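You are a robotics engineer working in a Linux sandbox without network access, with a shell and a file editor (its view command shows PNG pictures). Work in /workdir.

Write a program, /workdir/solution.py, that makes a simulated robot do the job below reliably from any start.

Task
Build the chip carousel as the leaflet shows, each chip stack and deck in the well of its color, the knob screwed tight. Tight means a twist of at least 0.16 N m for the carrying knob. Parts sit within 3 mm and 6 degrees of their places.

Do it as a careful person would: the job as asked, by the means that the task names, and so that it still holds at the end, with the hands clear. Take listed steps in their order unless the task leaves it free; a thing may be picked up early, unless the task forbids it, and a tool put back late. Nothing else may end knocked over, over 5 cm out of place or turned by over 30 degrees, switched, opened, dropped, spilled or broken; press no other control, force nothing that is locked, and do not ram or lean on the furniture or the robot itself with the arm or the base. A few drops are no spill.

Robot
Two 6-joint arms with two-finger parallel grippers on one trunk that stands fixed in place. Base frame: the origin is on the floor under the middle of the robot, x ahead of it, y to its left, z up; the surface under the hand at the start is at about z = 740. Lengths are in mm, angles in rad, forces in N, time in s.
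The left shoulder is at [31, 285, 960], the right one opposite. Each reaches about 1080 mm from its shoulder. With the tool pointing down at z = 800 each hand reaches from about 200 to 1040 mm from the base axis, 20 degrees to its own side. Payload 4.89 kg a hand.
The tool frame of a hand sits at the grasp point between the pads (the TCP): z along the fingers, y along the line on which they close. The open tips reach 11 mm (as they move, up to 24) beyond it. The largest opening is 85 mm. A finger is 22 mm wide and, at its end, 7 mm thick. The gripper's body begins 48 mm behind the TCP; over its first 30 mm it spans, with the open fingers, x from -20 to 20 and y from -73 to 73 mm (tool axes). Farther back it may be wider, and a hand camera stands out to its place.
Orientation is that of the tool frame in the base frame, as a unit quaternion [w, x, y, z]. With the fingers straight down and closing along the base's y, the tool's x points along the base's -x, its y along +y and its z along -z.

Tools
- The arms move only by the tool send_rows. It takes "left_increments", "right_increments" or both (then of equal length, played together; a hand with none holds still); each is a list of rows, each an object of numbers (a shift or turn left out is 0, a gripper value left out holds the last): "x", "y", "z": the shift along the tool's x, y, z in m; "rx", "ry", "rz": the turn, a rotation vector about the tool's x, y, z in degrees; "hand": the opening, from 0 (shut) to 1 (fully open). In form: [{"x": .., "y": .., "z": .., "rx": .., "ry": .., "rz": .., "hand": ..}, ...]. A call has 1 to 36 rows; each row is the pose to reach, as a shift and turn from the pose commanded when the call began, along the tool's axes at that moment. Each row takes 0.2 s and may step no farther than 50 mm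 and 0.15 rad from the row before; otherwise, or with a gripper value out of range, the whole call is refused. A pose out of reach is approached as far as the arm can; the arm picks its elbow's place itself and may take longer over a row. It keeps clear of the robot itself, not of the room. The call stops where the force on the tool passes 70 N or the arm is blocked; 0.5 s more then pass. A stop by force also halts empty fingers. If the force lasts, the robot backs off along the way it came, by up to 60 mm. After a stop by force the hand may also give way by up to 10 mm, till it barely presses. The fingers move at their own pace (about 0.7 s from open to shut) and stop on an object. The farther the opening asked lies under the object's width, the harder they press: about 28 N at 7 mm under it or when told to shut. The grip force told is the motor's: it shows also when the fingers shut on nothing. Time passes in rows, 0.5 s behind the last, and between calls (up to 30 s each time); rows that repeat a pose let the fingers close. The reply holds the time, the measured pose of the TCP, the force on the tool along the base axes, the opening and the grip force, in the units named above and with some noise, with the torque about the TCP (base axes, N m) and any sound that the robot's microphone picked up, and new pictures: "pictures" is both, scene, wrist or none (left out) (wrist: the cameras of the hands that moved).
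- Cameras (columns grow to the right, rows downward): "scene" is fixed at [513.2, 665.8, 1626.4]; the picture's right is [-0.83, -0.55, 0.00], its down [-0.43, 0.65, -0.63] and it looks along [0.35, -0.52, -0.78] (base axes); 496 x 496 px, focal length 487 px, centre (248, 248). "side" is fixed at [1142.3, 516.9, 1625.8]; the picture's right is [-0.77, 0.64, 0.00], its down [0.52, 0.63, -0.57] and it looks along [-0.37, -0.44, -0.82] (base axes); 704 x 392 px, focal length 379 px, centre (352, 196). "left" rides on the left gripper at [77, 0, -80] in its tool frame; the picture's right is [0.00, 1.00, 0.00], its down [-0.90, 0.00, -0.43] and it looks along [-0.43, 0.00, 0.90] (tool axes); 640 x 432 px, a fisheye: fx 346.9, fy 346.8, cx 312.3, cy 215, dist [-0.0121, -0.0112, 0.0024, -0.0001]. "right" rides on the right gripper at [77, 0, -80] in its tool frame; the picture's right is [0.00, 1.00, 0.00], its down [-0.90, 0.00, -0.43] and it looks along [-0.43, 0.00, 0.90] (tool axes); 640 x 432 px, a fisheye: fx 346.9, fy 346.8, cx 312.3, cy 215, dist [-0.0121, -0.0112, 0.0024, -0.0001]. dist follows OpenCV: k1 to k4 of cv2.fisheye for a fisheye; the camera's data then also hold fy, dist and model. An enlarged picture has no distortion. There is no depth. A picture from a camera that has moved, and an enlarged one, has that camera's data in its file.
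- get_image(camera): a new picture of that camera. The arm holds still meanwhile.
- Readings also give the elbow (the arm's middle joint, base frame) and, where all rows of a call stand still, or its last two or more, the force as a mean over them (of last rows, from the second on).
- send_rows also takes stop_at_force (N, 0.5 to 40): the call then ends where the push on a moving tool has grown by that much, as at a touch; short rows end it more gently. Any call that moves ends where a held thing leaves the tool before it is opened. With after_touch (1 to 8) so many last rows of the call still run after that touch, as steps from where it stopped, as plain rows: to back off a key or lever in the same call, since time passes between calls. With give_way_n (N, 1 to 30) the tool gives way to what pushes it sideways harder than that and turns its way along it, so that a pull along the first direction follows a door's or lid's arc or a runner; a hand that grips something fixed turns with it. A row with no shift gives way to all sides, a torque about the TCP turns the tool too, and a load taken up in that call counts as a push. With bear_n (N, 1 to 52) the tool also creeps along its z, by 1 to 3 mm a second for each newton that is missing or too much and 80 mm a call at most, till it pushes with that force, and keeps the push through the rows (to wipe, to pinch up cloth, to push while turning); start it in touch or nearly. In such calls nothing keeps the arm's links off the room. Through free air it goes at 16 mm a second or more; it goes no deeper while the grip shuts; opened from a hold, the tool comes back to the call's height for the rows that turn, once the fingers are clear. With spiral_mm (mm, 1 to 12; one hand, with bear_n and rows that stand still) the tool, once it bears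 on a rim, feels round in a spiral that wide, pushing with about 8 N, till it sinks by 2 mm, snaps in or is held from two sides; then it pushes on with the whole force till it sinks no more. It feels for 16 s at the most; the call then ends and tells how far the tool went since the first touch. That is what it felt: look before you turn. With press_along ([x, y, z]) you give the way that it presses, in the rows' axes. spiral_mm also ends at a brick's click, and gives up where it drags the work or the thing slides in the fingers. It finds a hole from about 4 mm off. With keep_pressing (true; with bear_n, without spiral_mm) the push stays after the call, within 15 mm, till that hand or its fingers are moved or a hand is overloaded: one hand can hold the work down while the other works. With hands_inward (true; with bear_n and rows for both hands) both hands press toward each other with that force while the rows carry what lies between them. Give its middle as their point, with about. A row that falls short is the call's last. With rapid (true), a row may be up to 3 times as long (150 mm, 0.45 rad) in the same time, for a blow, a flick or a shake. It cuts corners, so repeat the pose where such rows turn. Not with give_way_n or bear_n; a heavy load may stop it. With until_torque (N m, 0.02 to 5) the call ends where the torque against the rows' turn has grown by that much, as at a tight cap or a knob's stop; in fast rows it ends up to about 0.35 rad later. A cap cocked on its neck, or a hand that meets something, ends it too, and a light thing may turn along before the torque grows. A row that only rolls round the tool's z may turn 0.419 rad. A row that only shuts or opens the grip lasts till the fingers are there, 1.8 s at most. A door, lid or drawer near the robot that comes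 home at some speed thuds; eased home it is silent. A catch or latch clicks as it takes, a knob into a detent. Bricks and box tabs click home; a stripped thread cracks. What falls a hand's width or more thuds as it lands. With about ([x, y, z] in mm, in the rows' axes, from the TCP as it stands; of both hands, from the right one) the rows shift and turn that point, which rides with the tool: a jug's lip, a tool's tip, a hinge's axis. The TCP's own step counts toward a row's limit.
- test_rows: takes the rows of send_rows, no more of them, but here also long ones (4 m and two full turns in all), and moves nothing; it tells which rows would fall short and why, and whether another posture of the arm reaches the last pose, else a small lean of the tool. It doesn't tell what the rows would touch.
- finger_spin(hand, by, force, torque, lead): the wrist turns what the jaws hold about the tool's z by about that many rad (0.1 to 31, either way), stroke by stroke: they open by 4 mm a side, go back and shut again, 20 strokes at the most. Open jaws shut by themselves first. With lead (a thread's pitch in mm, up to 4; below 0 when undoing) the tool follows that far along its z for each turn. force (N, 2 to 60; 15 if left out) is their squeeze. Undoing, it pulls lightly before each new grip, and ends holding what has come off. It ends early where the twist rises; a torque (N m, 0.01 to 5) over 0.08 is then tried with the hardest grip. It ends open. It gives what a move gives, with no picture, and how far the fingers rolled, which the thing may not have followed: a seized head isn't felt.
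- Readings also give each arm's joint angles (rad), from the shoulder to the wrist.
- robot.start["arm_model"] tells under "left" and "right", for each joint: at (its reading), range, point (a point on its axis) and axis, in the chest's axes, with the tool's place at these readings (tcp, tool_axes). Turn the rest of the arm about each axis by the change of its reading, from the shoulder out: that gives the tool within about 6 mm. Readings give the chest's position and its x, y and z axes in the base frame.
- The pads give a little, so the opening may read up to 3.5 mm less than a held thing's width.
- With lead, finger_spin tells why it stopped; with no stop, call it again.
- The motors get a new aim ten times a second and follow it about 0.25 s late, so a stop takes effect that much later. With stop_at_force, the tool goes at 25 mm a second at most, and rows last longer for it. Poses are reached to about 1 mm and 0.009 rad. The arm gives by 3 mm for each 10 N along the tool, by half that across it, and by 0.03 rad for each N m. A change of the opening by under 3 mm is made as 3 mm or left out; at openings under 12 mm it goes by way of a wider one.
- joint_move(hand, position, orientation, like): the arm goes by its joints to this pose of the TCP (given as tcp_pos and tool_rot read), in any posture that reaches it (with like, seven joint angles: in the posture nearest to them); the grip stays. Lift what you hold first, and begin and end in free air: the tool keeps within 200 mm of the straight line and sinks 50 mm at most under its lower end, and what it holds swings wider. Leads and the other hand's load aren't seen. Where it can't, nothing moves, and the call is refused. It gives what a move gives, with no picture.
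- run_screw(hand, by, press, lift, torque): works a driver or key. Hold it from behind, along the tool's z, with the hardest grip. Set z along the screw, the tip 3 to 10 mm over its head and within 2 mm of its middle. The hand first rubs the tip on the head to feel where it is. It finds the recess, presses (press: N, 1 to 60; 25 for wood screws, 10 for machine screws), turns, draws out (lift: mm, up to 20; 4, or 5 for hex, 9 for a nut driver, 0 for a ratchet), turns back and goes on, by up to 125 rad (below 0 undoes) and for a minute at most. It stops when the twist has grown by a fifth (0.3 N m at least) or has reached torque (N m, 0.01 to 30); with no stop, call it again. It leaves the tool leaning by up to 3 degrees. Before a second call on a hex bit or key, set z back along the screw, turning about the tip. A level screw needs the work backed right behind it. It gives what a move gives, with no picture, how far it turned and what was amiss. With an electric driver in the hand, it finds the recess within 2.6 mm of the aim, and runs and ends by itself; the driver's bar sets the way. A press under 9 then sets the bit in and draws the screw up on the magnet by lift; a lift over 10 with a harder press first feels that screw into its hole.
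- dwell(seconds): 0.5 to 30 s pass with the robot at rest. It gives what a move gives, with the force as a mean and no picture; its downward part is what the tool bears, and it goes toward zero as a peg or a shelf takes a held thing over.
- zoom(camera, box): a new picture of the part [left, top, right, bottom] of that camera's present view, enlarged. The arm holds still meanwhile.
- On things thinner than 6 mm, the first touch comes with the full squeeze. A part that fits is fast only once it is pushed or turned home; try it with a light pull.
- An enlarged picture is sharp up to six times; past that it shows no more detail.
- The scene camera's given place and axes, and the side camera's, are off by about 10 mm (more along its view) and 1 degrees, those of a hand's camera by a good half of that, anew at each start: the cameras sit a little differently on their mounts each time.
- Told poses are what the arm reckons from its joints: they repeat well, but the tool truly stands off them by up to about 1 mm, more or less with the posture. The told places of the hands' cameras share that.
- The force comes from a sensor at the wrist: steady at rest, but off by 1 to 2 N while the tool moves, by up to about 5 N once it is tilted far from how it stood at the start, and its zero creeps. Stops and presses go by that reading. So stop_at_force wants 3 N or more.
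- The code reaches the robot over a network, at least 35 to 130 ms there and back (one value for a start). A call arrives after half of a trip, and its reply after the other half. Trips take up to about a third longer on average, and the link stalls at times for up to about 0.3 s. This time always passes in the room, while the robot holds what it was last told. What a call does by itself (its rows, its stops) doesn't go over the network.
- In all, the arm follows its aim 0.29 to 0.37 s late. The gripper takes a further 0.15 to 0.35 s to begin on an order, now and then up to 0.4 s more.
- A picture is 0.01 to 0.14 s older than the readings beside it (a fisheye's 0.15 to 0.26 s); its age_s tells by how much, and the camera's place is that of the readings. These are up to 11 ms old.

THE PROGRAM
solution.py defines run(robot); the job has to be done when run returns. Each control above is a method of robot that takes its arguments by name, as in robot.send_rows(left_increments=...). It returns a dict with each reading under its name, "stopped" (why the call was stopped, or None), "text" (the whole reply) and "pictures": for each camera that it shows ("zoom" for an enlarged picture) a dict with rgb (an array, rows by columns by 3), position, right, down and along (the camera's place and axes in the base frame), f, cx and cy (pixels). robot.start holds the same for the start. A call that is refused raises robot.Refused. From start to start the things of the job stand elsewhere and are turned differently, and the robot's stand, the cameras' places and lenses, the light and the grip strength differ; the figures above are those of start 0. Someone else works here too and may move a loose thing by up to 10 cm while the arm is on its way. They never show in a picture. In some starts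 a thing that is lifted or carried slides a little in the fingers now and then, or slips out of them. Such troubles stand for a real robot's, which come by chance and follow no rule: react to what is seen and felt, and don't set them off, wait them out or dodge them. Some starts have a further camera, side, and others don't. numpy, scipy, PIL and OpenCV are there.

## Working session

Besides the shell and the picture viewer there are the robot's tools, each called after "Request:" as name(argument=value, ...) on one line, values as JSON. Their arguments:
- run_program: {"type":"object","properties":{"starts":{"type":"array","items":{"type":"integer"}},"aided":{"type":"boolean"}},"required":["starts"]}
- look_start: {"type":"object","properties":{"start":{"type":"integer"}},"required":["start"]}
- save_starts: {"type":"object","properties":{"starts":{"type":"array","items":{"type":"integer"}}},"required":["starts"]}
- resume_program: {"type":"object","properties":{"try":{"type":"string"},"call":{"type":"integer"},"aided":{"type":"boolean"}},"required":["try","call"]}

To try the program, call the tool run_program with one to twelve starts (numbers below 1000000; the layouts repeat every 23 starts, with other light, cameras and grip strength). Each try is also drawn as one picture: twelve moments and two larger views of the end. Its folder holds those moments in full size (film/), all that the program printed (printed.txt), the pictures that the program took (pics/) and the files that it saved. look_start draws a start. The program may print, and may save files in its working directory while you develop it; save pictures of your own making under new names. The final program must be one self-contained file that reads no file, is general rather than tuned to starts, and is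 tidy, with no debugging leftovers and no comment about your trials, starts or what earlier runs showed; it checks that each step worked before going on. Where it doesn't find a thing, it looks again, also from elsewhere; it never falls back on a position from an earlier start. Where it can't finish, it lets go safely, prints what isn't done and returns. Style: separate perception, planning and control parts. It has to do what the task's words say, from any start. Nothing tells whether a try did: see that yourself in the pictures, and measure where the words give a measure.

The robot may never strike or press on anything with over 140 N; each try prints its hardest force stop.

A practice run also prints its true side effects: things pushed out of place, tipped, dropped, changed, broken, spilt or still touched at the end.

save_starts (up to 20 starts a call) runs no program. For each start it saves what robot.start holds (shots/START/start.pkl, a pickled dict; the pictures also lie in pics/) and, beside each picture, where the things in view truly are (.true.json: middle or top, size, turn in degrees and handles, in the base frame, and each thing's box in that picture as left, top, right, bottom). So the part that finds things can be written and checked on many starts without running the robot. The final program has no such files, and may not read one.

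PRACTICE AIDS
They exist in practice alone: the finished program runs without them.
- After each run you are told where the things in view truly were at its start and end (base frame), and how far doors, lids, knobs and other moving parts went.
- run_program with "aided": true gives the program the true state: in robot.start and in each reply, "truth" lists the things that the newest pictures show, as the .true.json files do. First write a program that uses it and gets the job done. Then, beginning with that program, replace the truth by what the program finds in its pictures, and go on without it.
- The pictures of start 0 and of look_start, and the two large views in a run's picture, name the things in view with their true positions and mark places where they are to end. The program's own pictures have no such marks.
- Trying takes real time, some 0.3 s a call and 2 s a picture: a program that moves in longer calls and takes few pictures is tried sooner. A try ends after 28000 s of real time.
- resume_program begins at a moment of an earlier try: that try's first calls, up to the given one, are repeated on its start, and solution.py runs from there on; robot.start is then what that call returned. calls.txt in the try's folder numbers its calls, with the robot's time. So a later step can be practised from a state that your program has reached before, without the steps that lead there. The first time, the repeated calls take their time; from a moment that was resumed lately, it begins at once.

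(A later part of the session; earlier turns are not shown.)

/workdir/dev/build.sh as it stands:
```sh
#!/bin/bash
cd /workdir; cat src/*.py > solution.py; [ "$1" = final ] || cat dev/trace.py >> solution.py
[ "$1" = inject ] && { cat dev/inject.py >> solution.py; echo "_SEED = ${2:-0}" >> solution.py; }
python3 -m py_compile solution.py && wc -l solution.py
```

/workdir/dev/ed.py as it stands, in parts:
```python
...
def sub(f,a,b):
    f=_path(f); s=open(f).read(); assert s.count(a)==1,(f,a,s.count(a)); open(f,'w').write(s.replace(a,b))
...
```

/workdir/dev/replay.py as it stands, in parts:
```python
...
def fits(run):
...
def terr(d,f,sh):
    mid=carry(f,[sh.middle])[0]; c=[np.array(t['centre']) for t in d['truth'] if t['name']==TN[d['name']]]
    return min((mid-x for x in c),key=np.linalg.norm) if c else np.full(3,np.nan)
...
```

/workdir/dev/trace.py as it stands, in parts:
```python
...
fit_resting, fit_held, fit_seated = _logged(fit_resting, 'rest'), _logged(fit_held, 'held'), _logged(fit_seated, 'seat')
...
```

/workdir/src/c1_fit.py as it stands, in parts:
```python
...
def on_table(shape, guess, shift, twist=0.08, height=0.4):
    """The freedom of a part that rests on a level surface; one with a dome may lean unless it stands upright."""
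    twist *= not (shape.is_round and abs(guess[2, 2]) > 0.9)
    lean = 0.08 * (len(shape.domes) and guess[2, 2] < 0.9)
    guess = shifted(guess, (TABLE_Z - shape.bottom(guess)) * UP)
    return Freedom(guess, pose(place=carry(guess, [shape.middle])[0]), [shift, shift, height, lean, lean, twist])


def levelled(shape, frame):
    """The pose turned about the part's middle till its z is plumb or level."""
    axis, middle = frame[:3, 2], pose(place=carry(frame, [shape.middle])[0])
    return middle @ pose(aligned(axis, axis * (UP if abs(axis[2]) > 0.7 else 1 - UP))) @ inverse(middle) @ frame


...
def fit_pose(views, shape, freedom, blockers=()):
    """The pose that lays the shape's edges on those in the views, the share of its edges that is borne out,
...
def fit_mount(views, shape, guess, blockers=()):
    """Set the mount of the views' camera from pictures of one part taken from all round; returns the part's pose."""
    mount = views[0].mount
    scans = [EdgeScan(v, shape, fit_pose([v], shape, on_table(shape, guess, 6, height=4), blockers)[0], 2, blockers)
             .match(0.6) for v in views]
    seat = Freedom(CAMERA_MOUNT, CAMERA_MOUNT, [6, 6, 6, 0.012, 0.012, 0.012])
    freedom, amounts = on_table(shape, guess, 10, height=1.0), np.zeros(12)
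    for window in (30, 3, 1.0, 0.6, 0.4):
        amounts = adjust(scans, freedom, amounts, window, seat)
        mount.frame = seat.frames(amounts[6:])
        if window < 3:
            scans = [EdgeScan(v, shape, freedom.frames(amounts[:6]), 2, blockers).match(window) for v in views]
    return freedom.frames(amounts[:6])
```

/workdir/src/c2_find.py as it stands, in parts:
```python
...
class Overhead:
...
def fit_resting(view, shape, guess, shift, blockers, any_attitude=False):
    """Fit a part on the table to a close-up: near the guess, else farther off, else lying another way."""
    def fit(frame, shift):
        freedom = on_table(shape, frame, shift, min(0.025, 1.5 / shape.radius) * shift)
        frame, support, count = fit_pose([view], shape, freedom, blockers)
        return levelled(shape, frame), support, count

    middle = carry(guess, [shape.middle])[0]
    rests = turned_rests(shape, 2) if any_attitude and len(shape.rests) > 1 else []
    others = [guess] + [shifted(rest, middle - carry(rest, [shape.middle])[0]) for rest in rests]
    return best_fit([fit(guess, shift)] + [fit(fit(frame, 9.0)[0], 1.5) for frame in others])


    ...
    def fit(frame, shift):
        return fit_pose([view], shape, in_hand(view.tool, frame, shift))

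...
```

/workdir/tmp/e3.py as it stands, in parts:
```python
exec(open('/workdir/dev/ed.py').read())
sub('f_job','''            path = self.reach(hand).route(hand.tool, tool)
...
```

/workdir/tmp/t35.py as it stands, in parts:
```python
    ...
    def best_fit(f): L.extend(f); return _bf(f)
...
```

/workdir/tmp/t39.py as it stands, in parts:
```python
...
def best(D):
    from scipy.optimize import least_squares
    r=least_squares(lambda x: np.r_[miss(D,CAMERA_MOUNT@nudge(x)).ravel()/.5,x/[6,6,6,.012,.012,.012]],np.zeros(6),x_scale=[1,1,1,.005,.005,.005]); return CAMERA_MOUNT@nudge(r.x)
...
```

```bash
cd /workdir; cat src/d2_plan.py
```

```text
AMPLE_ROOM = 30.0
SIDES = {"left": 1, "right": -1}
PARKED = {side: pose(yawed(0.3 * sign) @ TOOL_DOWN, [450, 500 * sign, 1080]) for side, sign in SIDES.items()}
TILTS = np.radians([0] + [s * t for t in (10, 20, 30, 35, 40, 45, 50, 55, 60, 65) for s in (-1, 1)])


def least_gap(points, radii, solids):
    """For each row of points with radii, the least distance from the solids, up to AMPLE_ROOM."""
    gaps = np.full(len(points), AMPLE_ROOM)
    low, high = (points - radii[:, None]).min(axis=1), (points + radii[:, None]).max(axis=1)
    for solid in solids:
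        rows = np.flatnonzero(((low < solid.bounds[1] + gaps[:, None]) & (high > solid.bounds[0] - gaps[:, None])).all(axis=1))
        row, column = np.nonzero(points[rows, :, 2] - radii < solid.bounds[1][2] + AMPLE_ROOM)
        np.minimum.at(gaps, rows[row], solid.distance(points[rows[row], column]) - radii[column])
    return gaps


def tilt_of(tools):
    return np.arccos(np.clip(-tools[..., 2, 2], -1, 1))


def strain(joints):
    """A cost that grows as a posture nears full stretch, a flat wrist or the end of the hand's roll."""
    return (4 * np.maximum(0.7 - joints[..., 2], 0) ** 2 + 0.3 * (joints[..., 4] - np.pi / 2) ** 2
            + 0.03 * joints[..., 5] ** 2 + 2 * np.maximum(np.abs(joints[..., 5]) - 2.5, 0) ** 2)


class Reach:
    """Where an arm can go among solids, with its fingers so far open and a load given as points in the tool frame."""

    LINK_RADII = np.array([65.0] * 5 + [60.0] * 4)

    def __init__(self, arm, solids, opening, load=np.zeros((0, 3))):
        self.arm, self.solids = arm, solids
        self.body = np.vstack([hand_points(round(opening)), np.c_[load, np.zeros(len(load))]])

    def room(self, joints):
        """For each posture, the least distance from the solids and that from the table."""
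        tools, links = self.arm.forward(joints)
        points = np.concatenate([carry(tools, self.body[:, :3]), links], axis=1)
        radii = np.r_[self.body[:, 3], self.LINK_RADII]
        return least_gap(points, radii, self.solids), (points[..., 2] - radii).min(axis=1) - TABLE_Z

    def room_above(self, tools, rise):
        """The least room from the solids on the way straight up from each pose; below 0 where that is barred."""
        room = np.full(len(tools), AMPLE_ROOM)
        for share in (0.0, 1.0, 0.5, 0.25, 0.75):
            joints, is_reached = self.arm.solve(shifted(tools, np.multiply.outer(share * rise, UP)))
            room[~is_reached] = -1
            rows = np.flatnonzero(room > 0)
            gaps, heights = self.room(joints[rows])
            room[rows] = np.where(heights > 0.5, np.minimum(room[rows], gaps), -1)
        return room

    def between(self, stops):
        """Postures on straight lines in joint space through the stops, in steps that one row may take."""
        path = []
        for a, b in zip(stops, stops[1:]):
            tools = self.arm.forward(np.linspace(a, b, 21))[0]
            steps = inverse(tools[:-1]) @ tools[1:]
            size = max(np.linalg.norm(steps[:, :3, 3], axis=1).max() / 36,
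                       np.linalg.norm(turn_vector(steps[:, :3, :3]), axis=1).max() / 0.12)
            path += list(np.linspace(a, b, int(20 * size) + 2)[1:])

    def route(self, start, goal):
        """Tool poses that lead clear of everything from the start to the goal, by a low way if there is one."""
        ends, is_reached = self.arm.solve(np.array([start, goal]))
        if not is_reached[1]:
            return None
        room_at_ends = np.minimum(*self.room(ends))
        lowest = min(start[2, 3], goal[2, 3])
        for (margin, gain), pull, rise in itertools.product(((20.0, 0.15), (9.0, 0.02)), (0.0, 0.15, 0.4, 0.7),
                                                            (None, 25, 60, 100, 150, 210, 280, 350)):
            vias = np.array([start, goal])
            vias[:, 2, 3] = np.maximum(vias[:, 2, 3], lowest + (rise or 0))
            vias[:, :2, 3] += pull * (self.arm.base[:2] + [420, 0] - vias[:, :2, 3])
            joints, is_reached = self.arm.solve(vias)
            if rise is None or is_reached.all():
                path = self.between([ends[0], *([] if rise is None else joints), ends[1]])
                probes = np.vstack([path, (np.vstack([ends[:1], path[:-1]]) + path) / 2])
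                away = np.linalg.norm(self.arm.forward(probes)[0][:, None, :3, 3] - [start[:3, 3], goal[:3, 3]], axis=-1)
                wanted = np.minimum((room_at_ends - 1.0 + gain * away).min(axis=1), margin)
                if (np.minimum(*self.room(probes)) >= wanted).all():
                    return self.arm.forward(path)[0]
        return None


def arm_solids(arm, tool):
    """Boxes round an arm that stands still."""
    links = arm.forward(arm.solve(tool)[0])[1]
    return [box(point - 75, point + 75) for point in links] + [box([-70, -80, -200], [100, 80, 25]).moved(tool)]


def survey_poses(side, turns):
    """Tool poses from which a hand sees its half of the table; they differ with the number of earlier surveys."""
    inner, outer = {"left": (150, 450), "right": (0, -250)}[side]
    heading, shift = [(0.0, 0), (0.45, -70), (-0.45, 70)][turns % 3]
    return [pose(yawed(heading) @ turn(-tilt * Y_AXIS) @ TOOL_DOWN, [x, y + shift, 1070])
            for x, y, tilt in ((560, inner, 0), (790, inner, 0.2), (790, outer, 0.2), (560, outer, 0))]


def camera_poses(target, distances, leans, headings):
    """Tool poses whose camera looks at the target; lean is the angle of its line of sight from straight down."""
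    distance, lean, heading = grid(distances, leans, headings).T
    pitch = math.acos(CAMERA_MOUNT[2, 2]) - 0.12 - lean
    tools = pose(yawed(heading) @ turn(np.outer(pitch, Y_AXIS)) @ TOOL_DOWN)
    sight = (yawed(heading) @ turn(np.outer(-lean, Y_AXIS)))[:, :, 2]
    return shifted(tools, target + distance[:, None] * sight - tools[:, :3, :3] @ CAMERA_MOUNT[:3, 3]), distance, lean


def sidelong_poses(now, target):
    """Tool poses round a point that lean as the present one does, for a look past a load."""
    offsets = grid(np.arange(-330, 331, 55), np.arange(-330, 331, 55), [0, 60]) + [*target[:2], now[2, 3]]
    return pose((yawed(np.array([-0.8, 0.0, 0.8])) @ now[:3, :3])[:, None], offsets).reshape(-1, 4, 4)


def share_in_sight(tool, points, solids):
    """The share of the points that a hand's camera would show."""
    camera = tool @ CAMERA_MOUNT
    local = carry(inverse(camera), points)
    is_seen = (np.abs(np.arctan2(local[:, :2], local[:, 2:])) < [0.8, 0.55]).all(axis=1)
    for solid in solids:
        is_seen &= ~solid.hides(camera[:3, 3], points)
    return is_seen.mean()


def viewpoint(reach, now, tools, costs, points, blockers, riding, avoid=()):
    """Of the tool poses, a clear one near the present that shows the points well; riding solids move with the tool.
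    Returns it with its cost, or None."""
    joints, is_reached = reach.arm.solve(tools)
    costs = costs + strain(joints) + 0.25 * np.linalg.norm(joints - reach.arm.solve(now)[0], axis=1)
    for tool in avoid:
        costs += 2.0 * (np.linalg.norm(tools[:, :3, 3] - tool[:3, 3], axis=1) < 170)
    rows = np.flatnonzero(is_reached)
    rows = rows[np.minimum(*reach.room(joints[rows])) > 22]
    best = None
    for row in rows[np.argsort(costs[rows])]:
        if best and costs[row] > best[1]:
            break
        hidden = 1 - share_in_sight(tools[row], points, blockers + [s.moved(tools[row]) for s in riding])
        if hidden < 0.8 and (not best or costs[row] + 4 * hidden < best[1]):
            best = tools[row], costs[row] + 4 * hidden
    return best


def orbit(reach, target):
    """Clear tool poses that show a point as differently as the arm allows: from all sides, from near and far, in
    the picture's left and in its right."""
    tools = camera_poses(target, [250.0, 400.0], [0.25, 0.55, 0.8], np.arange(-np.pi, np.pi, 0.4))[0]
    tools = (tools[:, None] @ pose(place=np.outer([-140, 140], Y_AXIS))).reshape(-1, 4, 4)
    joints, is_reached = reach.arm.solve(tools)
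    is_fit = is_reached & (strain(joints) < 1.0) & (np.minimum(*reach.room(joints)) > 25) & (tools[:, 2, 3] > TABLE_Z + 150)
    tools, joints = tools[is_fit], joints[is_fit]
    if len(tools) < 20:
        return []
    traits = np.c_[(tools[:, :3, :3] * [1, 1, 2]).reshape(-1, 9), carry(inverse(tools), [target])[:, 0] / 120]
    chosen = [int(joints[:, 5].argmin())]
    while len(chosen) < 10:
        chosen.append(int(np.linalg.norm(traits[:, None] - traits[chosen], axis=2).min(axis=1).argmax()))
    return list(tools[sorted(chosen, key=lambda i: joints[i, 5])])


def grasps(shape, frame):
    """Tool poses that hold a resting part, tilted about the closing axis; with each, its grip and a cost."""
    tools, grips, costs = [], [], []
    for rank, grip in enumerate(shape.grips):
        if grip.axis is None and abs(frame[2, 2]) > 0.95:
            axes = ring(24)
        else:
            axis = frame[:3, :3] @ (Y_AXIS if grip.axis is None else grip.axis)
            axes = np.outer([-1, 1], axis)[:2 * (abs(axis[2]) < 0.5)]
        point = carry(frame, [grip.point])[0]
        overhang = np.linalg.norm((point - carry(frame, [shape.middle])[0])[:2])
        tips = np.vstack([grid([-11, 11], [-7 - width / 2, 7 + width / 2], [tip_reach(width)])
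                          for width in (grip.width, open_for(grip.width))])
        floor = max(TABLE_Z + 1.5, frame[2, 3] + grip.floor if frame[2, 2] > 0.95 else 0)
        for axis in axes:
            down = unit(axis * axis[2] - UP)
            rotations = turn(np.outer(TILTS, axis)) @ np.stack([np.cross(axis, down), axis, down], axis=1)
            held = pose(rotations, point + rotations[:, :, 2] * (grip.depth - tip_reach(grip.width)))
            too_low = np.maximum(floor - carry(held, tips)[..., 2].min(axis=1), 0)
            tools += list(shifted(held, np.outer(too_low, down / down[2])))
            grips += [grip] * len(TILTS)
            costs += [0.05 * rank + overhang / 40 + 3 * axis[2] ** 2] * len(TILTS)
    return np.array(tools), grips, np.array(costs)


@dataclass
class Transfer:
    """One arm takes a part from the pose start, its tool at pick, and sets it to the pose end; the rises are
    those of the straight ways down to both."""
    side: str
    grip: Grip
    start: np.ndarray
    pick: np.ndarray
    end: np.ndarray
    pick_rise: float
    end_rise: float
    cost: float
    is_final: bool = False


def open_for(width):
    """The opening in which the fingers pass by a part."""
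    return min(width + 15.0, FULL_OPENING)


def fits_hand(shape, hold, width):
    """Whether a part so held is clear of the open hand, and of the links as the fingers shut."""
    points = carry(inverse(hold), hand_points(round(open_for(width)))[:, :3])
    return (least_gap(points[None], np.zeros(len(points)), shape.solids)[0] > 0.5
            and all(link.distance(carry(hold, shape.skin)).min() > 0 for link in inner_links(width)))


def transfers(arm, part, frame, ends, solids, entry, most_tilt, end_costs=0.0):
    """Ways in which an arm can move a part to one of the end poses, the best first, one for each end. On its way
    down to an end, the part's bottom starts above the height entry."""
    shape = part.shape
    picks, grips, costs = grasps(shape, frame)
    for setback in part.setbacks:
        is_alike = np.linalg.norm(picks[:, :3, :3] - setback.pick[:3, :3], axis=(1, 2)) < 0.4
        costs += 0.4 * (1 + is_alike) * [grip is setback.grip and arm.side == setback.side for grip in grips]
    joints, is_reached = arm.solve(picks)
    widths = np.array([open_for(grip.width) for grip in grips])
    rises = np.maximum(shape.top(frame) + 55 - picks[:, 2, 3], 50)
    ends_rises = entry + 25 - shape.bottom(ends)
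    starts = np.array([frame] * len(picks))
    if shape.is_round and abs(frame[2, 2]) > 0.95:  # it counts as turned with the hand, so that every grip can lay it down
        starts[:, :3, 0], starts[:, :3, 1] = np.cross(picks[:, :3, 1], frame[:3, 2]), picks[:, :3, 1]
    holds = inverse(starts) @ picks

    def room_cost(tools, rise, rows, wanted):
        room = np.zeros(len(tools))
        for width in np.unique(widths[rows]):
            alike = widths[rows] == width
            room[alike] = Reach(arm, solids, width).room_above(tools[alike], rise[alike])
        return np.where(room > 0.8, (1.2 * np.maximum(1 - room / wanted, 0)) ** 2, np.inf)

    places = ends[None] @ holds[:, None]
    rows = np.flatnonzero(is_reached & (tilt_of(places) < most_tilt + 0.01).any(axis=1))
    rows = rows[np.array([fits_hand(shape, inverse(holds[i]), grips[i].width) for i in rows], bool)]
    costs = costs[rows] + tilt_of(picks[rows]) ** 2 + strain(joints[rows]) + room_cost(picks[rows], rises[rows], rows, 14)
    rows, costs = rows[costs < np.inf], costs[costs < np.inf]
    places = places[rows]
    joints, is_reached = arm.solve(places)
    totals = costs[:, None] + tilt_of(places) ** 2 + strain(joints) + end_costs
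    totals[~is_reached | (tilt_of(places) > most_tilt + 0.01)] = np.inf
    row, end = np.unravel_index(np.argsort(totals, axis=None)[:np.isfinite(totals).sum()], totals.shape)
    firsts = np.sort(np.unique(np.round(places[row, end][:, :3].reshape(-1, 12) * 4), axis=0, return_index=True)[1])
    found = {}
    for start in range(0, min(len(firsts), 2400), 200):
        r, e = row[firsts[start:start + 200]], end[firsts[start:start + 200]]
        if found and totals[r[0], e[0]] > min(t.cost for t in found.values()):
            break
        for i, j, cost in zip(rows[r], e, totals[r, e] + room_cost(places[r, e], ends_rises[e], rows[r], 5 if entry > TABLE_Z + 100 else 14)):
            if cost < (found[j].cost if j in found else np.inf):
                found[j] = Transfer(arm.side, grips[i], starts[i], picks[i], ends[j], rises[i], ends_rises[j], cost)
    return sorted(found.values(), key=lambda transfer: transfer.cost)


def placement(reach, shape, hold, ends, entry, now, end_costs=0.0):
    """Which of the end poses a hand with this hold on a part does best to take; None if it can take none."""
    tools = ends @ inverse(hold)
    room = reach.room_above(tools, entry + 15 - shape.bottom(ends))
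    turning = np.linalg.norm(turn_vector(now[:3, :3].T @ tools[:, :3, :3]), axis=1)
    costs = strain(reach.arm.solve(tools)[0]) + tilt_of(tools) ** 2 + np.maximum(1 - room / 4, 0) ** 2 + turning + end_costs
    return int(np.where(room > 0, costs, np.inf).argmin()) if room.max() > 0 else None


def free_spots(outline, solids, radius, near):
    """Well spread spots inside an outline on the table with room for a part, each with a cost."""
    spots = grid(*(np.arange(low, high, 15.0) for low, high in zip(outline.min(axis=0), outline.max(axis=0))), [TABLE_Z + 3])
    spots = spots[[cv2.pointPolygonTest(outline, (float(x), float(y)), False) > 0 for x, y, _ in spots]]
    room = np.min([solid.distance(spots) for solid in solids], axis=0) - radius
    costs = np.where(room > 15, (np.maximum(90 - room, 0) / 60) ** 2 + np.linalg.norm(spots[:, :2] - near[:2], axis=1) / 800, np.inf)
    chosen, left = [], costs.copy()
    while len(chosen) < 14 and (not chosen or left.min() < np.inf):
        chosen.append(left.argmin())
        left[np.linalg.norm(spots - spots[chosen[-1]], axis=1) < 70] = np.inf
    return spots[chosen] - 3 * UP, costs[chosen]


@dataclass
class Seat:
    """Where a part belongs on the carousel: its pose there, the turns about its axis that do as well, the height at
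    which it meets the first guide on its way down, and how far the hand may lean as it sets it in."""
    frame: np.ndarray
    turns: int
    entry: float
    most_tilt: float

    def ends(self, carousel):
        return carousel @ self.frame @ pose(yawed(np.arange(self.turns) * 2 * np.pi / self.turns))


def seat_of(part):
    drum = FOOT_TOP + RACE_HEIGHT
    if part.shape is STACK:
        return Seat(pose(place=[*WELLS[part.colour], drum + WELL_FLOOR + 41.5]), 24, drum + WELL_RIM, 0.36)
    if part.shape is DECK:
        return Seat(pose(place=[*SLOTS[part.colour], drum + WELL_FLOOR + DECK_HALF[2]]), 2, drum + WELL_RIM, 0.4)
    height, most_tilt = {RACE: (FOOT_TOP, 1.15), DRUM: (drum, 0.4), COVER: (drum + TUBE_TOP, 0.8),
                         KNOB: (KNOB_SEAT, 0.0)}[part.shape]
    return Seat(pose(place=height * UP), 24, SPINDLE_TOP, most_tilt)


def equivalents(shape, frame):
    """The poses that a resting part may as well be said to have, turned as its resting attitudes are. A round part
    that lies may also count as rolled, so that the hand leans round it; the plainest poses come first."""
    axis = frame[:3, 2]
    if shape.is_round and abs(axis[2]) < 0.95:
        across = unit(np.cross(UP, axis))
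        level = pose(np.stack([np.cross(across, axis), across, axis], axis=1), frame[:3, 3])
        return [level @ pose(yawed(roll)) for roll in (0.0, -0.22, 0.22, -0.42, 0.42)]
    if shape is DECK:
        frames = [frame @ pose(np.diag(signs)) for signs in ((1, 1, 1), (1, -1, -1), (-1, 1, -1), (-1, -1, 1))]
        return [f for f in frames if (shape.rests[:, 2, :3] @ f[2, :3]).max() > 0.5][:1 if abs(axis[2]) > 0.9 else 2]
    return [frame]


class Planner:
    """Finds the next transfer on a part's way to its seat: straight there, or by way of the table."""

    STOP_COST, FAIR_COST = 0.8, 3.5

    def __init__(self, arms, outline):
        self.arms, self.outline = arms, outline
        self.parked = {arm.side: arm_solids(other, PARKED[other.side]) for arm, other in zip(arms, arms[::-1])}

    def options(self, part, frame, ends, solids, entry, most_tilt, end_costs, right_cost):
        found = []
        for start in equivalents(part.shape, frame):
            if part.shape.is_round and any(transfer.cost < self.FAIR_COST for transfer in found):
                break
            found += [transfer for arm in self.arms if np.linalg.norm(frame[:2, 3] - arm.base[:2]) < 1170
                      for transfer in transfers(arm, part, start, ends, solids + self.parked[arm.side], entry, most_tilt,
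                                                end_costs + right_cost * (arm.side == "right"))]
        return sorted(found, key=lambda transfer: transfer.cost)

    def to_seat(self, part, frame, carousel, solids):
        """The best transfer to the seat, if there is one. The left arm is preferred: it saves changing arms."""
        seat = seat_of(part)
        found = self.options(part, frame, seat.ends(carousel), solids, TABLE_Z + SPINDLE_TOP, seat.most_tilt, 0.0, 1.2)
        return [replace(transfer, is_final=True) for transfer in found[:1]]

    def table_ends(self, shape, rests, solids, near):
        """Poses on free spots of the table, each with a cost. A part is best laid with its top toward the robot."""
        radius = np.linalg.norm((carry(rests, shape.skin) - carry(rests, [shape.middle]))[..., :2], axis=-1).max()
        spots, costs = free_spots(self.outline, solids, radius, near)
        attitudes = (pose(yawed(np.arange(24) * np.pi / 12))[:, None] @ rests).reshape(-1, 4, 4)
        ends = shifted(attitudes, spots[:, None]).reshape(-1, 4, 4)
        return ends, np.repeat(costs, len(attitudes)) + 0.8 * (ends[:, 0, 2] + 1 - ends[:, 2, 2])

    def to_table(self, part, frame, rests, solids, near):
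        """Transfers to free spots, the best for each spot and attitude."""
        ends, costs = self.table_ends(part.shape, rests, solids, near)
        found = self.options(part, frame, ends, solids, TABLE_Z + 10, TILTS.max(), costs + self.STOP_COST, 0.2)
        return sorted({(*t.end[:2, 3].round(-1), t.end[2, 2].round()): t for t in found[::-1]}.values(), key=lambda t: t.cost)

    def aside(self, part, solids):
        """The best transfer to a free spot, or None."""
        return next(iter(self.to_table(part, part.frame, part.shape.rests, solids, part.middle)), None)

    def next_transfer(self, part, frame, carousel, solids, most_stops=2):
        """The first transfer of a cheap way to the seat, with the whole way's cost; None if there is no way."""
        ways = self.to_seat(part, frame, carousel, solids)
        for stops in range(1, most_stops + 1):
            if ways and min(way.cost for way in ways) < 2.0 * stops:
                break
            for rest in part.shape.rests[:1] if stops == 1 else part.shape.rests[1:]:
                for first in self.to_table(part, frame, rest[None], solids, (frame + carousel)[:3, 3] / 2)[:4]:
                    if not ways or first.cost + 0.3 < min(way.cost for way in ways):
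                        then = self.next_transfer(part, first.end, carousel, solids, stops - 1)
                        ways += [replace(first, cost=first.cost + then.cost)] if then else []
        return min(ways, key=lambda way: way.cost, default=None)
```

```bash
cd /workdir; cat src/e_control.py; cat tmp/t21.py; cat dev/replay.py; cat dev/inject.py
```

```text
# ======================================================================================================
# Control
# ======================================================================================================

class Trouble(Exception):
    """A step didn't work out; it may be tried again."""


class DeadEnd(Exception):
    """There is no way to go on."""


def straight(start, goal, step):
    """Poses on the straight line to the goal, at most a step apart."""
    distance, angle = gap_between(start, goal)
    count = math.ceil(max(distance / step, angle / 0.08, 1))
    shares = np.arange(1, count + 1) / count
    return pose(start[:3, :3] @ turn(np.outer(shares, turn_vector(start[:3, :3].T @ goal[:3, :3]))),
                start[:3, 3] + np.outer(shares, goal[:3, 3] - start[:3, 3]))


class Hand:
    """One arm with its gripper and its camera. While it holds a part, hold is that part's pose in the tool frame."""

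    MOST_ROWS, TOUCH, SQUEEZE = 36, 4.0, 9.0

    def __init__(self, robot, side, readings):
        self.robot, self.side, self.readings = robot, side, readings
        self.arm, self.mount = Arm(side, robot.start), Mount()
        self.part = self.hold = self.width = None

    def call(self, name, **arguments):
        reply = getattr(self.robot, name)(**arguments)
        self.readings.update(reply)
        return reply

    def reading(self, name):
        return np.array(self.readings[f"{self.side}_{name}"], float)

    @property
    def tool(self):
        w, *xyz = self.reading("tool_rot")
        return pose(Rotation.from_quat([*xyz, w]).as_matrix(), self.reading("tcp_pos"))

    @property
    def opening(self):
        return float(np.clip(self.reading("gripper_width"), 0, FULL_OPENING))

    def over(self, end, height):
        """The tool's pose with the held part straight over an end pose, its bottom at a height."""
        return shifted(end @ inverse(self.hold), (height - self.part.shape.bottom(end)) * UP)

    def send(self, rows, **options):
        """Run rows; returns why they were stopped, or None."""
        stopped = self.call("send_rows", **{f"{self.side}_increments": rows}, **options)["stopped"]
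        if self.part:
            self.part.frame = self.tool @ self.hold
        if self.part and self.opening < self.width - self.SQUEEZE / 2:
            self.part.lose()
            self.part = None
            raise Trouble("it slipped out of the fingers")
        return stopped

    def follow(self, tools, **options):
        """Move through the poses and come to rest; returns why the move was stopped, or None."""
        tools = np.concatenate([tools, tools[-1:], tools[-1:]])
        for batch in np.array_split(tools, math.ceil(len(tools) / self.MOST_ROWS)):
            steps = inverse(self.tool) @ batch
            values = np.c_[steps[:, :3, 3] / 1000, np.degrees(turn_vector(steps[:, :3, :3]))]
            stopped = self.send([dict(zip(("x", "y", "z", "rx", "ry", "rz"), row)) for row in values.tolist()], **options)
            if stopped:
                return stopped
        return None

    def move(self, tools):
        """Move through free air."""
        stopped = self.follow(tools)
        if stopped or gap_between(self.tool, tools[-1])[0] > 8:
            raise Trouble(f"the {self.side} arm fell short of its goal ({stopped})")

    def glide(self, goal, step=20.0):
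        self.move(straight(self.tool, goal, step))

    def feel_to(self, goal, step):
        """Move in a straight line, no farther than to a touch; returns whether there was one."""
        return bool(self.follow(straight(self.tool, goal, step), stop_at_force=self.TOUCH))

    def feel_for_hole(self):
        """Bear down and feel round in a spiral till the held part sinks."""
        self.send([{}] * 3, bear_n=8, spiral_mm=5, press_along=(-self.tool[2, :3]).tolist())

    def open_to(self, opening):
        self.part = None
        for _ in range(2):
            if abs(self.opening - opening) > 2.5:
                self.send([{"hand": min(opening / FULL_OPENING, 1.0)}])

    def grip(self, part, width):
        """Shut the fingers on a part, which they centre between them."""
        for _ in range(2):
            self.send([{"hand": (width - self.SQUEEZE) / FULL_OPENING}])
        if not -4.0 < self.opening - width < 2.5:
            shut = self.opening
            self.open_to(open_for(max(width, shut)))
            part.lose()
            raise Trouble(f"the fingers shut to {shut:.0f} mm instead of {width:.0f} mm")
        self.part, self.width, self.hold = part, self.opening, inverse(self.tool) @ part.frame
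        self.hold[1, 3] -= carry(self.hold, [part.shape.middle])[0, 1]

    def screw(self, pitch, torque):
        """Screw the held part down till it takes the torque. The fingers end open."""
        part, self.part = self.part, None
        for _ in range(6):
            stopped = self.call("finger_spin", hand=self.side, by=31, torque=torque, lead=pitch)["stopped"]
            if "rose to the torque" in (stopped or ""):
                return
            if self.opening < self.width - self.SQUEEZE / 2:
                part.lose()
                raise Trouble("it fell off the thread")
        raise DeadEnd(f"the {part.name} doesn't get tight")

    def picture(self):
        picture = self.call("get_image", camera=self.side)["pictures"][self.side]
        return View(picture, self.reading("tcp_pos"), self.opening, self.mount)

    def close_up(self, points):
        """An enlarged picture of the points, or of as many as the camera has in view."""
        lens = View(self.robot.start["pictures"][self.side], np.zeros(3), self.opening, self.mount)
        pixels = np.clip(lens.pixels_of(carry(inverse(self.tool @ self.mount.frame), points)), 0, lens.size)
        half = np.clip(np.ptp(pixels, axis=0).max() * 0.55 + 12, 50, lens.size.min() / 2)
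        middle = np.clip((pixels.min(axis=0) + pixels.max(axis=0)) / 2, half, lens.size - half)
        reply = self.call("zoom", camera=self.side, box=[int(edge) for edge in (*(middle - half), *(middle + half))])
        return View(reply["pictures"]["zoom"], self.reading("tcp_pos"), self.opening, self.mount)
import sys; A=sys.argv[1:]; sys.argv=sys.argv[:1]
exec(open('/workdir/dev/replay.py').read())
import collections
R=collections.defaultdict(list); t0=time.process_time()
for run in sorted(glob.glob('/workdir/runs/013_*'))[::2]+sorted(glob.glob('/workdir/runs/012_*'))[:2]:
    F=fits(os.path.basename(run))
    for d in F.values():
        if d['who'].split(':')[0] not in A[0].split(',') or (len(A)>1 and d['name'] not in A[1].split(',')): continue
        v=d['view'](); sh=d['shape']()
        if d['who'].startswith('held'): f,s,c=fit_held(v,sh,inverse(d['tool'])@d['guess'])
        elif d['who'].startswith('seat'): f,s,c=fit_seated(v,sh,d['guess'],d['bl'])
        else: f,s,c=fit_resting(v,sh,d['guess'],5.0 if 'inspect' in d['who'] else 3.0,d['bl'],'inspect' in d['who'])
        if c<20: continue
        e0,e1=terr(d,d['frame'],sh),terr(d,f,sh)
        R[d['who'],d['name']].append([d['support'],s,np.linalg.norm(e0),np.linalg.norm(e1)])
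        if np.linalg.norm(e1)>np.linalg.norm(e0)+1 or gap_between(f,d['frame'])[0]>2 or (f[:3,2]@d['frame'][:3,2])<.998: print(run[-12:],d['n'],d['who'],d['name'],round(d['support'],2),round(s,2),c,e0,e1,np.degrees(gap_between(f,d['frame'])[1]).round(1))
for k,v in sorted(R.items()):
    v=np.array(v); print(*k,len(v),'sup',np.percentile(v[:,0],[0,50]),np.percentile(v[:,1],[0,50]),'err',np.percentile(v[:,2],[50,100]),np.percentile(v[:,3],[50,100]))
print(time.process_time()-t0)
exec(open('/workdir/dev/data.py').read())
NS=dict(FOOT=FOOT,RACE=RACE,DRUM=DRUM,DECK=DECK,STACK=STACK,COVER=COVER,KNOB=KNOB,LEAF=LEAFLET)
TN=dict(FOOT='carousel foot',ASM='carousel foot',RACE='ball race',DRUM='chip drum',DECK='card deck',STACK='chip stack',COVER='deck cover',KNOB='carrying knob')
def fits(run):
    out=[]
    for d in pickle.load(open(f'/workdir/runs/{run}/fits.pkl','rb')):
        def mk(d=d):
            m=Mount(); m.frame=d['mount']; A=d['tool'][:3,:3]@CAMERA_MOUNT[:3,:3]
            pic=dict(right=A[:,0],down=A[:,1],along=A[:,2],rgb=cv2.imdecode(d['jpg'],1),f=d['focus'][0],fy=d['focus'][1],cx=d['centre'][0]+.5,cy=d['centre'][1]+.5,dist=d['bend'],model='fisheye' if d['bend'] is not None else None)
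            return View(pic,d['tool'][:3,3],d['opening'],m)
        d['view']=mk; d['shape']=lambda d=d: Assembly([(NS[n],a) for n,a in d['members']]) if d['name']=='ASM' else NS[d['name']]
        d['bl']=[Solid(*b) for b in d['blockers']]; out.append(d)
    return {d['n']:d for d in out}
def terr(d,f,sh):
    mid=carry(f,[sh.middle])[0]; c=[np.array(t['centre']) for t in d['truth'] if t['name']==TN[d['name']]]
    return min((mid-x for x in c),key=np.linalg.norm) if c else np.full(3,np.nan)
def refit(d,free=None,show=False):
    v=d['view'](); sh=d['shape'](); f,s,c=fit_pose([v],sh,free or d['free'],d['bl'])
    print(f"#{d['n']} {d['who']} {d['name']} s{d['support']:.2f}->{s:.2f} c{c} err{terr(d,d['frame'],sh)}->{terr(d,f,sh)} tilt{np.degrees(np.arccos(np.clip(f[2,2],-1,1))):.1f}")
    return draw(v,[(sh,f)],bl=d['bl']) if show else f
if __name__=='__main__' and len(sys.argv)>1:
    ims=[]
    for a in sys.argv[1:]:
        run,ns=a.split(':'); F=fits(run)
        for n in (F if ns=='all' else map(int,ns.split(','))): ims.append(refit(F[n],show=True))
    mont(ims[:12],min(len(ims),3 if len(ims)<7 else 4),h=560 if len(ims)<7 else 420)


# ---- dev fault injection (not part of the final program)
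_F = dict(rng=None, armed=None, done=set(), shift=None)
_RATE = {'RACE': .4, 'DRUM': .3, 'DECK': .35, 'STACK': .2, 'COVER': .5, 'KNOB': .6}
_grip, _follow, _line_up = Hand.grip, Hand.follow, Job.line_up
def _rng(hand):
    if _F['rng'] is None: _F['rng'] = np.random.default_rng(int(abs(hand.robot.start['left_tcp_pos'][0] * 1000 + hand.robot.start['pictures']['left']['f'] * 1e4)) + _SEED)
    return _F['rng']
def _grip2(self, part, width):
    _grip(self, part, width); r = _rng(self); _F['armed'] = None
    if part.name not in _F['done'] and r.random() < _RATE[_NAMES[id(part.shape)]]:
        _F['done'].add(part.name); _F['armed'] = [int(r.random() < .6), int(r.integers(3, 8))]
def _follow2(self, tools, **o):
    a = _F['armed']
    if a and self.part and not o:
        if a[0] > 0: a[0] -= 1
        else:
            _F['armed'] = None; batch = tools[:a[1]]; steps = inverse(self.tool) @ batch
            rows = [dict(zip(("x", "y", "z", "rx", "ry", "rz"), row)) for row in np.c_[steps[:, :3, 3] / 1000, np.degrees(turn_vector(steps[:, :3, :3]))].tolist()]
            for row in rows[-3:]: row['hand'] = min((self.width + 10) / 85, 1)
            part = self.part; self.send(rows); self.part = None; part.lose()
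            print(f'INJECT {part.name} after {len(rows)} rows at {part.last_at}'); _p('INJECT', part.name, part.last_at)
            raise Trouble('dropped')
    return _follow(self, tools, **o)
def _line_up2(self, hand, end):
    r = _rng(hand)
    if _F['shift'] is None: _F['shift'] = int(r.integers(1, 11))
    if len(self.scene.loose) == _F['shift']:
        _F['shift'] = -1; d = yawed(r.random() * 6.3)[:, 0] * r.uniform(30, 95)
        self.scene.carousel.frame = shifted(self.scene.carousel.frame, d) @ pose(yawed(r.uniform(-.4, .4))); end = shifted(end, d)
        print('INJECT carousel', d, hand.part.name); _p('INJECT carousel', d)
    return _line_up(self, hand, end)
Hand.grip, Hand.follow, Job.line_up = _grip2, _follow2, _line_up2
```

```bash
cd /workdir; cat dev/ed.py; cat > tmp/e50.py <<'EOF'
exec(open('/workdir/dev/ed.py').read())
sub('c1_fit','on_table(shape, guess, 10, height=1.0)','on_table(shape, guess, 10, height=0.2)')
sub('c2_find','''    def fit(frame, shift):
        freedom = on_table(shape, frame, shift, min(0.025, 1.5 / shape.radius) * shift)
        frame, support, count = fit_pose([view], shape, freedom, blockers)
        return levelled(shape, frame), support, count
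''','''    def fit(frame, shift, height=0.4):
        freedom = on_table(shape, frame, shift, min(0.025, 1.5 / shape.radius) * shift, height)
        frame, support, count = fit_pose([view], shape, freedom, blockers)
        return levelled(shape, frame), support, count
''')
sub('c2_find','''    return best_fit([fit(guess, shift)] + [fit(fit(frame, 9.0)[0], 1.5) for frame in others])''',
'''    fits = [fit(guess, shift)] + [fit(fit(frame, 9.0)[0], 1.5) for frame in others]
    return best_fit(fits + [fit(guess, 3.0, 2.0)] * (max(support for _, support, _ in fits) < 0.6))''')
EOF
python3 tmp/e50.py; dev/build.sh; cat > tmp/t50.py <<'EOF'
import sys; sys.argv=sys.argv[:1]
exec(open('/workdir/dev/replay.py').read())
F=fits('020_start125')
for n,d in F.items():
    if not d['who'].startswith('rest'): continue
    if d['support']>0.6: continue
    v=d['view'](); sh=d['shape']()
    f,s,c=fit_resting(v,sh,d['guess'],3.0,d['bl'],'inspect' in d['who'])
    print(n,d['who'],d['name'],round(d['support'],2),round(s,2),c,terr(d,d['frame'],sh),terr(d,f,sh))
EOF
python3 tmp/t50.py
```

```text
def _path(f): return '/workdir/'+f if '/' in f else f'/workdir/src/{f}.py'
def sub(f,a,b):
    f=_path(f); s=open(f).read(); assert s.count(a)==1,(f,a,s.count(a)); open(f,'w').write(s.replace(a,b))
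def between(f,a,b,new):
    """replace from the start of a up to (not including) b"""
    f=_path(f); s=open(f).read(); assert s.count(a)==1,(f,a,s.count(a)); i=s.index(a); j=len(s) if b is None else s.index(b,i+1); open(f,'w').write(s[:i]+new+s[j:])
2056 solution.pyTraceback (most recent call last):
  File "/workdir/tmp/t50.py", line 8, in <module>
    f,s,c=fit_resting(v,sh,d['guess'],3.0,d['bl'],'inspect' in d['who'])
          ~~~~~~~~~~~^^^^^^^^^^^^^^^^^^^^^^^^^^^^^^^^^^^^^^^^^^^^^^^^^^^
  File "/workdir/src/c2_find.py", line 214, in fit_resting
    return best_fit(fits + [fit(guess, 3.0, 2.0)] * (max(support for _, support, _ in fits) < 0.6))
                           ~~~~~~~~~~~~~~~~~~~~~~~^~~~~~~~~~~~~~~~~~~~~~~~~~~~~~~~~~~~~~~~~~~~~~~~
TypeError: can't multiply sequence by non-int of type 'numpy.bool'
```

```bash
cd /workdir; cat > tmp/e51.py <<'EOF'
exec(open('/workdir/dev/ed.py').read())
sub('c2_find','''    fits = [fit(guess, shift)] + [fit(fit(frame, 9.0)[0], 1.5) for frame in others]
    return best_fit(fits + [fit(guess, 3.0, 2.0)] * (max(support for _, support, _ in fits) < 0.6))''',
'''    best = best_fit([fit(guess, shift)] + [fit(fit(frame, 9.0)[0], 1.5) for frame in others])
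    return best if best[1] > 0.6 else best_fit([best, fit(guess, 3.0, height=2.0)])''')
sub('c2_find','''    """Fit a part on the table to a close-up: near the guess, else farther off, else lying another way."""''',
'''    """Fit a part on the table to a close-up: near the guess, else farther off or lying another way, else with some
    slack in its height, which a slightly misplaced camera calls for."""''')
EOF
python3 tmp/e51.py; dev/build.sh; python3 tmp/t50.py; python3 tmp/t21.py rest
```

```text
2057 solution.py
3 rest:measure RACE 0.34 0.8 120 [-1.4   1.01 -0.33] [-1.73  1.09 -2.76]
7 rest:measure RACE 0.44 0.81 120 [-10.02  -6.31  -0.69] [-1.8   0.81 -2.71]
11 rest:measure RACE 0.38 0.82 120 [-10.18  11.94  -0.04] [-0.94  1.81 -2.6 ]
24 rest:measure ASM 0.0 0.0 0 [-1.95  0.89  0.  ] [-1.95  0.89  0.  ]
27 rest:measure ASM 0.0 0.0 0 [-2.44 -0.59  0.  ] [-2.44 -0.59  0.  ]
86 rest:measure STACK 0.28 0.58 78 [-6.17  8.47 -1.7 ] [-0.97  1.79 -3.52]
90 rest:measure STACK 0.56 0.56 78 [-0.96  1.8  -3.55] [-0.9   1.98 -3.57]
/013_start31 33 rest:measure DECK 0.75 0.88 121 [ 0.92 -0.83  1.75] [ 0.44 -0.69 -1.73] 0.2
/013_start58 98 rest:measure ASM 0.57 0.65 483 [-0.06 -0.   -0.56] [ 0.24  0.2  -1.71] 0.7
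rest:inspect COVER 8 sup [0.89 0.92] [0.88 0.91] err [0.68 1.59] [0.68 1.59]
rest:inspect DECK 16 sup [0.75 0.88] [0.73 0.86] err [1.3  1.81] [1.15 1.72]
rest:inspect DRUM 8 sup [0.73 0.77] [0.73 0.76] err [0.72 1.51] [0.72 1.51]
rest:inspect KNOB 9 sup [0.7  0.72] [0.69 0.74] err [0.47 1.31] [0.53 0.98]
rest:inspect RACE 8 sup [0.88 0.9 ] [0.87 0.9 ] err [0.78 1.25] [0.78 1.25]
rest:inspect STACK 49 sup [0.75 0.88] [0.77 0.9 ] err [0.96 2.08] [0.96 2.09]
rest:measure ASM 184 sup [0.56 0.74] [0.56 0.75] err [1.08 3.96] [1.09 3.96]
rest:measure COVER 16 sup [0.87 0.9 ] [0.86 0.89] err [0.74 1.77] [0.75 1.77]
rest:measure DECK 36 sup [0.75 0.93] [0.84 0.93] err [1.07 2.16] [1.03 2.45]
rest:measure DRUM 16 sup [0.77 0.83] [0.77 0.83] err [0.64 1.46] [0.64 1.45]
rest:measure KNOB 20 sup [0.09 0.76] [0.1  0.77] err [ 0.81 92.07] [ 0.9  92.67]
rest:measure RACE 16 sup [0.71 0.77] [0.7  0.77] err [0.81 2.05] [0.81 2.08]
rest:measure STACK 200 sup [0.54 0.87] [0.55 0.87] err [1.12 4.68] [1.13 4.69]
355.00328053500004
```

```bash
cd /workdir; dev/build.sh inject 0; cat dev/trace.py | head -100; cat dev/summ.py
```

```text
2092 solution.py


# ---- dev trace (not part of the final program)
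import time as _time, pickle as _pickle, sys as _sys, traceback as _tb
np.set_printoptions(precision=1, suppress=True, linewidth=200)
_log = open('trace.txt', 'w'); _S = dict(n=0, pic=0, truth=[], job=None)
def _p(*a): print(*a, file=_log, flush=True)
_NAMES = {id(v): k for k, v in dict(FOOT=FOOT, RACE=RACE, DRUM=DRUM, DECK=DECK, STACK=STACK, COVER=COVER, KNOB=KNOB, LEAF=LEAFLET).items()}
_call = Hand.call
def _traced_call(self, name, **k):
    try: r = _call(self, name, **k)
    except Exception as e:
        _p('REFUSED', name, e); raise
    _S['n'] += 1
    if 'truth' in r and r.get('pictures'): _S['truth'] = r['truth']
    if name not in ('zoom', 'get_image'):
        rows = k.get(self.side + '_increments', [])
        o = {a: b for a, b in k.items() if 'increments' not in a}
        _p(f"  {_S['n']} t{r.get('time')} {self.side[0]} {name[:6]} n{len(rows)} {o or ''} at{self.tool[:3,3]} w{self.opening:.1f} F{self.reading('wrist_force')} T{self.reading('wrist_torque')*100}", (r['stopped'] or '').replace('the force on the tool changed by as much as was asked', 'TOUCH').split('; the commanded')[0])
        if name != 'send_rows' or 'spiral_mm' in k or 'until_torque' in k or 'sound' in r['text'] or 'heard' in r['text']:
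            _p('    TEXT', ' | '.join(l for l in r['text'].split('\n') if not l.startswith(('left_', 'right_', 'chest', 'time'))))
    return r
Hand.call = _traced_call
_TN = dict(FOOT='carousel foot', RACE='ball race', DRUM='chip drum', DECK='card deck', STACK='chip stack', COVER='deck cover', KNOB='carrying knob')
def _logged(fn, who):
    def w(view, shape, guess, *a):
        t0 = _time.process_time(); f, s, c = fn(view, shape, guess, *a)
        _note(who + ':' + _sys._getframe(1).f_code.co_name, [view], shape, view.tool @ guess if who == 'held' else guess, next((x for x in a if isinstance(x, list)), []), f, s, c)
        return f, s, c
    return w
fit_resting, fit_held, fit_seated = _logged(fit_resting, 'rest'), _logged(fit_held, 'held'), _logged(fit_seated, 'seat')
_gone = is_gone
def is_gone(view, part, blockers):
    if np.linalg.norm(part.middle - view.eye) > 400 or unit(view.eye - part.middle)[2] < .45 or view.shows(part.outline, blockers).mean() < 0.8: return False
    fake = shifted(part.frame, [30, 40, 0])
    f, s, c = fit_pose([view], part.shape, on_table(part.shape, part.frame, 3.0), blockers)
    _p(f'  GLANCE {part.name.replace(" ", "_")} {s:.2f} {c} {np.linalg.norm(part.middle - view.eye):.0f} fake {fit_pose([view], part.shape, on_table(part.shape, fake, 3.0), blockers)[1]:.2f}')
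    r = _gone(view, part, blockers)
    if r: _note('gone', [view], part.shape, part.frame, blockers, f, s, c)
    return r
_identify = identify
def identify(maps, part, solids, *a):
    f = _identify(maps, part, solids, *a)
    if _sys._getframe(1).f_code.co_name == 'is_found':
        _p('  IDENTIFY', part.name, len(maps), None if f is None else (f[:3, 3], f[:3, 2]))
        _note('find', [maps[-1].view], part.shape, pose() if f is None else f, solids, pose() if f is None else f, 0, 0)
    return f
def _note(who, views, shape, guess, blockers, f, s, c):
    v = views[0]; name = _NAMES.get(id(shape), 'ASM'); _S['pic'] += 1
    mid = carry(f, [shape.middle])[0]; d = mid - carry(guess, [shape.middle])[0]
    tr = ''
    cand = [t for t in _S['truth'] or [] if t['name'] == _TN.get(name, 'carousel foot')]
    if cand:
        t = min(cand, key=lambda t: np.linalg.norm(t['centre'] - mid)); tr = f"ERR{mid - t['centre']} tilt{t.get('tilt')}/{np.degrees(np.arccos(np.clip(f[2,2],-1,1))):.1f}"
    _p(f"  FIT#{_S['pic']} {who} {name} s{s:.2f} c{c} at{mid} d{d} r{np.degrees(turn_vector(f[:3,:3] @ guess[:3,:3].T))} {tr}")
    im = np.ascontiguousarray((255 * (v.rgb[:, :, ::-1] / 255.) ** .7).astype(np.uint8))
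    sc = EdgeScan(v, shape, f, 1.5, blockers)
    if len(sc.points):
        sc.match(.4); ok = (np.abs(sc.found) < .7 + .35 / sc.mm) & (sc.weight > .3)
        for u, o in zip(sc.pixels, ok):
            if np.abs(u).max() < 5000: cv2.circle(im, (int(round(u[0] * 16)), int(round(u[1] * 16))), 22, (0, 255, 0) if o else (0, 0, 255), -1, cv2.LINE_AA, 4)
    cv2.putText(im, f"#{_S['pic']} {name} {s:.2f}", (5, 25), 0, .8, (0, 255, 255), 2)
    cv2.imwrite(f"fit{_S['pic']:03d}.jpg", im)
    _S.setdefault('fits', []).append(dict(n=_S['pic'], who=who, name=name, jpg=cv2.imencode('.jpg', v.rgb, [1, 96])[1], tool=v.tool, mount=v.mount.frame, opening=v.opening, focus=v.focus, centre=v.centre, bend=v.bend,
        guess=guess, frame=f, support=s, members=[(_NAMES[id(m)], at) for m, at in getattr(shape, 'members', [])], blockers=[(b.frame, b.half, b.is_round) for b in blockers], truth=_S['truth']))
def _wrap(cls, name, show=None):
    fn = getattr(cls, name)
    def w(self, *a, **k):
        t0 = _time.process_time()
        quiet = name == 'next_transfer' and _sys._getframe(1).f_code.co_name == 'next_transfer'
        if not quiet: _p(name.upper(), *[getattr(x, 'name', getattr(x, 'side', '')) for x in a])
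        try: r = fn(self, *a, **k)
        except Trouble as e:
            _p('!!', name, e); raise
        if show and not quiet: _p('   ->', show(self, r), f'{_time.process_time() - t0:.1f}s')
        return r
    setattr(cls, name, w)
for _n in ('pick', 'set_down', 'set_in', 'install', 'inspect', 'find', 'back_off', 'screw'): _wrap(Job, _n)
_wrap(Job, 'calibrate', lambda j, r: (r, [np.r_[(inverse(CAMERA_MOUNT) @ h.mount.frame)[:3, 3], 1000 * turn_vector((inverse(CAMERA_MOUNT) @ h.mount.frame)[:3, :3])] for h in j.hands.values()]))
_wrap(Job, 'take_stock', lambda j, r: ' '.join(f'{p.name}{p.middle}{p.frame[2,2]:.0f}' for p in j.scene.parts if p.frame is not None))
_wrap(Planner, 'next_transfer', lambda j, t: t and f'{t.side} final={t.is_final} cost{t.cost:.1f} w{t.grip.width} g{t.grip.point} tilt{np.degrees(tilt_of(t.pick)):.0f}/{np.degrees(tilt_of(t.end @ inverse(t.start) @ t.pick)):.0f} to{t.end[:3,3]}')
_run = run
def run(robot):
    try: _run(robot)
    except Exception:
        print(_tb.format_exc()[-900:])
    _pickle.dump(_S.get('fits', []), open('fits.pkl', 'wb'))
    print('calls', _S['n'], 'cpu', round(_time.process_time()))
import sys,re,glob,numpy as np,collections
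run=sys.argv[1]; D=collections.defaultdict(list); G=collections.defaultdict(list)
for f in sorted(glob.glob(f'/workdir/runs/{run}_start*/trace.txt')):
    for l in open(f):
        m=re.search(r'FIT#(\d+) ([\w:]+) (\w+) s([\d.]+) c(\d+)(?:.*ERR\[(.*?)\])?',l)
        if m: D[m[2],m[3]].append([float(m[4]),float(m[5]),*(map(float,m[6].split()) if m[6] else [0,0,0]),int(re.search(r'start(\d+)',f)[1]),int(m[1])])
        m=re.search(r'GLANCE (\w+) ([\d.]+) (\d+) (\d+) fake ([\d.]+)',l)
        if m: G[m[1]].append([float(m[2]),float(m[5])])
for k,v in sorted(D.items()):
    v=np.array(v); v=v[v[:,1]>0]
    if not len(v): continue
    e=np.hypot(v[:,2],v[:,3]); w=v[np.argsort(v[:,0])[:3]]
    print(*k,len(v),'sup',np.percentile(v[:,0],[10,50]).round(2),'worst',' '.join(f'{x[0]:.2f}@{x[5]:.0f}#{x[6]:.0f}' for x in w),'cnt',v[:,1].min(),*(('exy',np.percentile(e,[50,90,100]).round(1),'ez',np.percentile(v[:,4],[0,50,100]).round(1)) if e.any() else ()))
if len(sys.argv)>2:
  for k,v in sorted(G.items()):
    v=np.array(v); print('glance',k,len(v),np.percentile(v[:,0],[0,2,10,50]).round(2),'fake',np.percentile(v[:,1],[50,90,98,100]).round(2))
```

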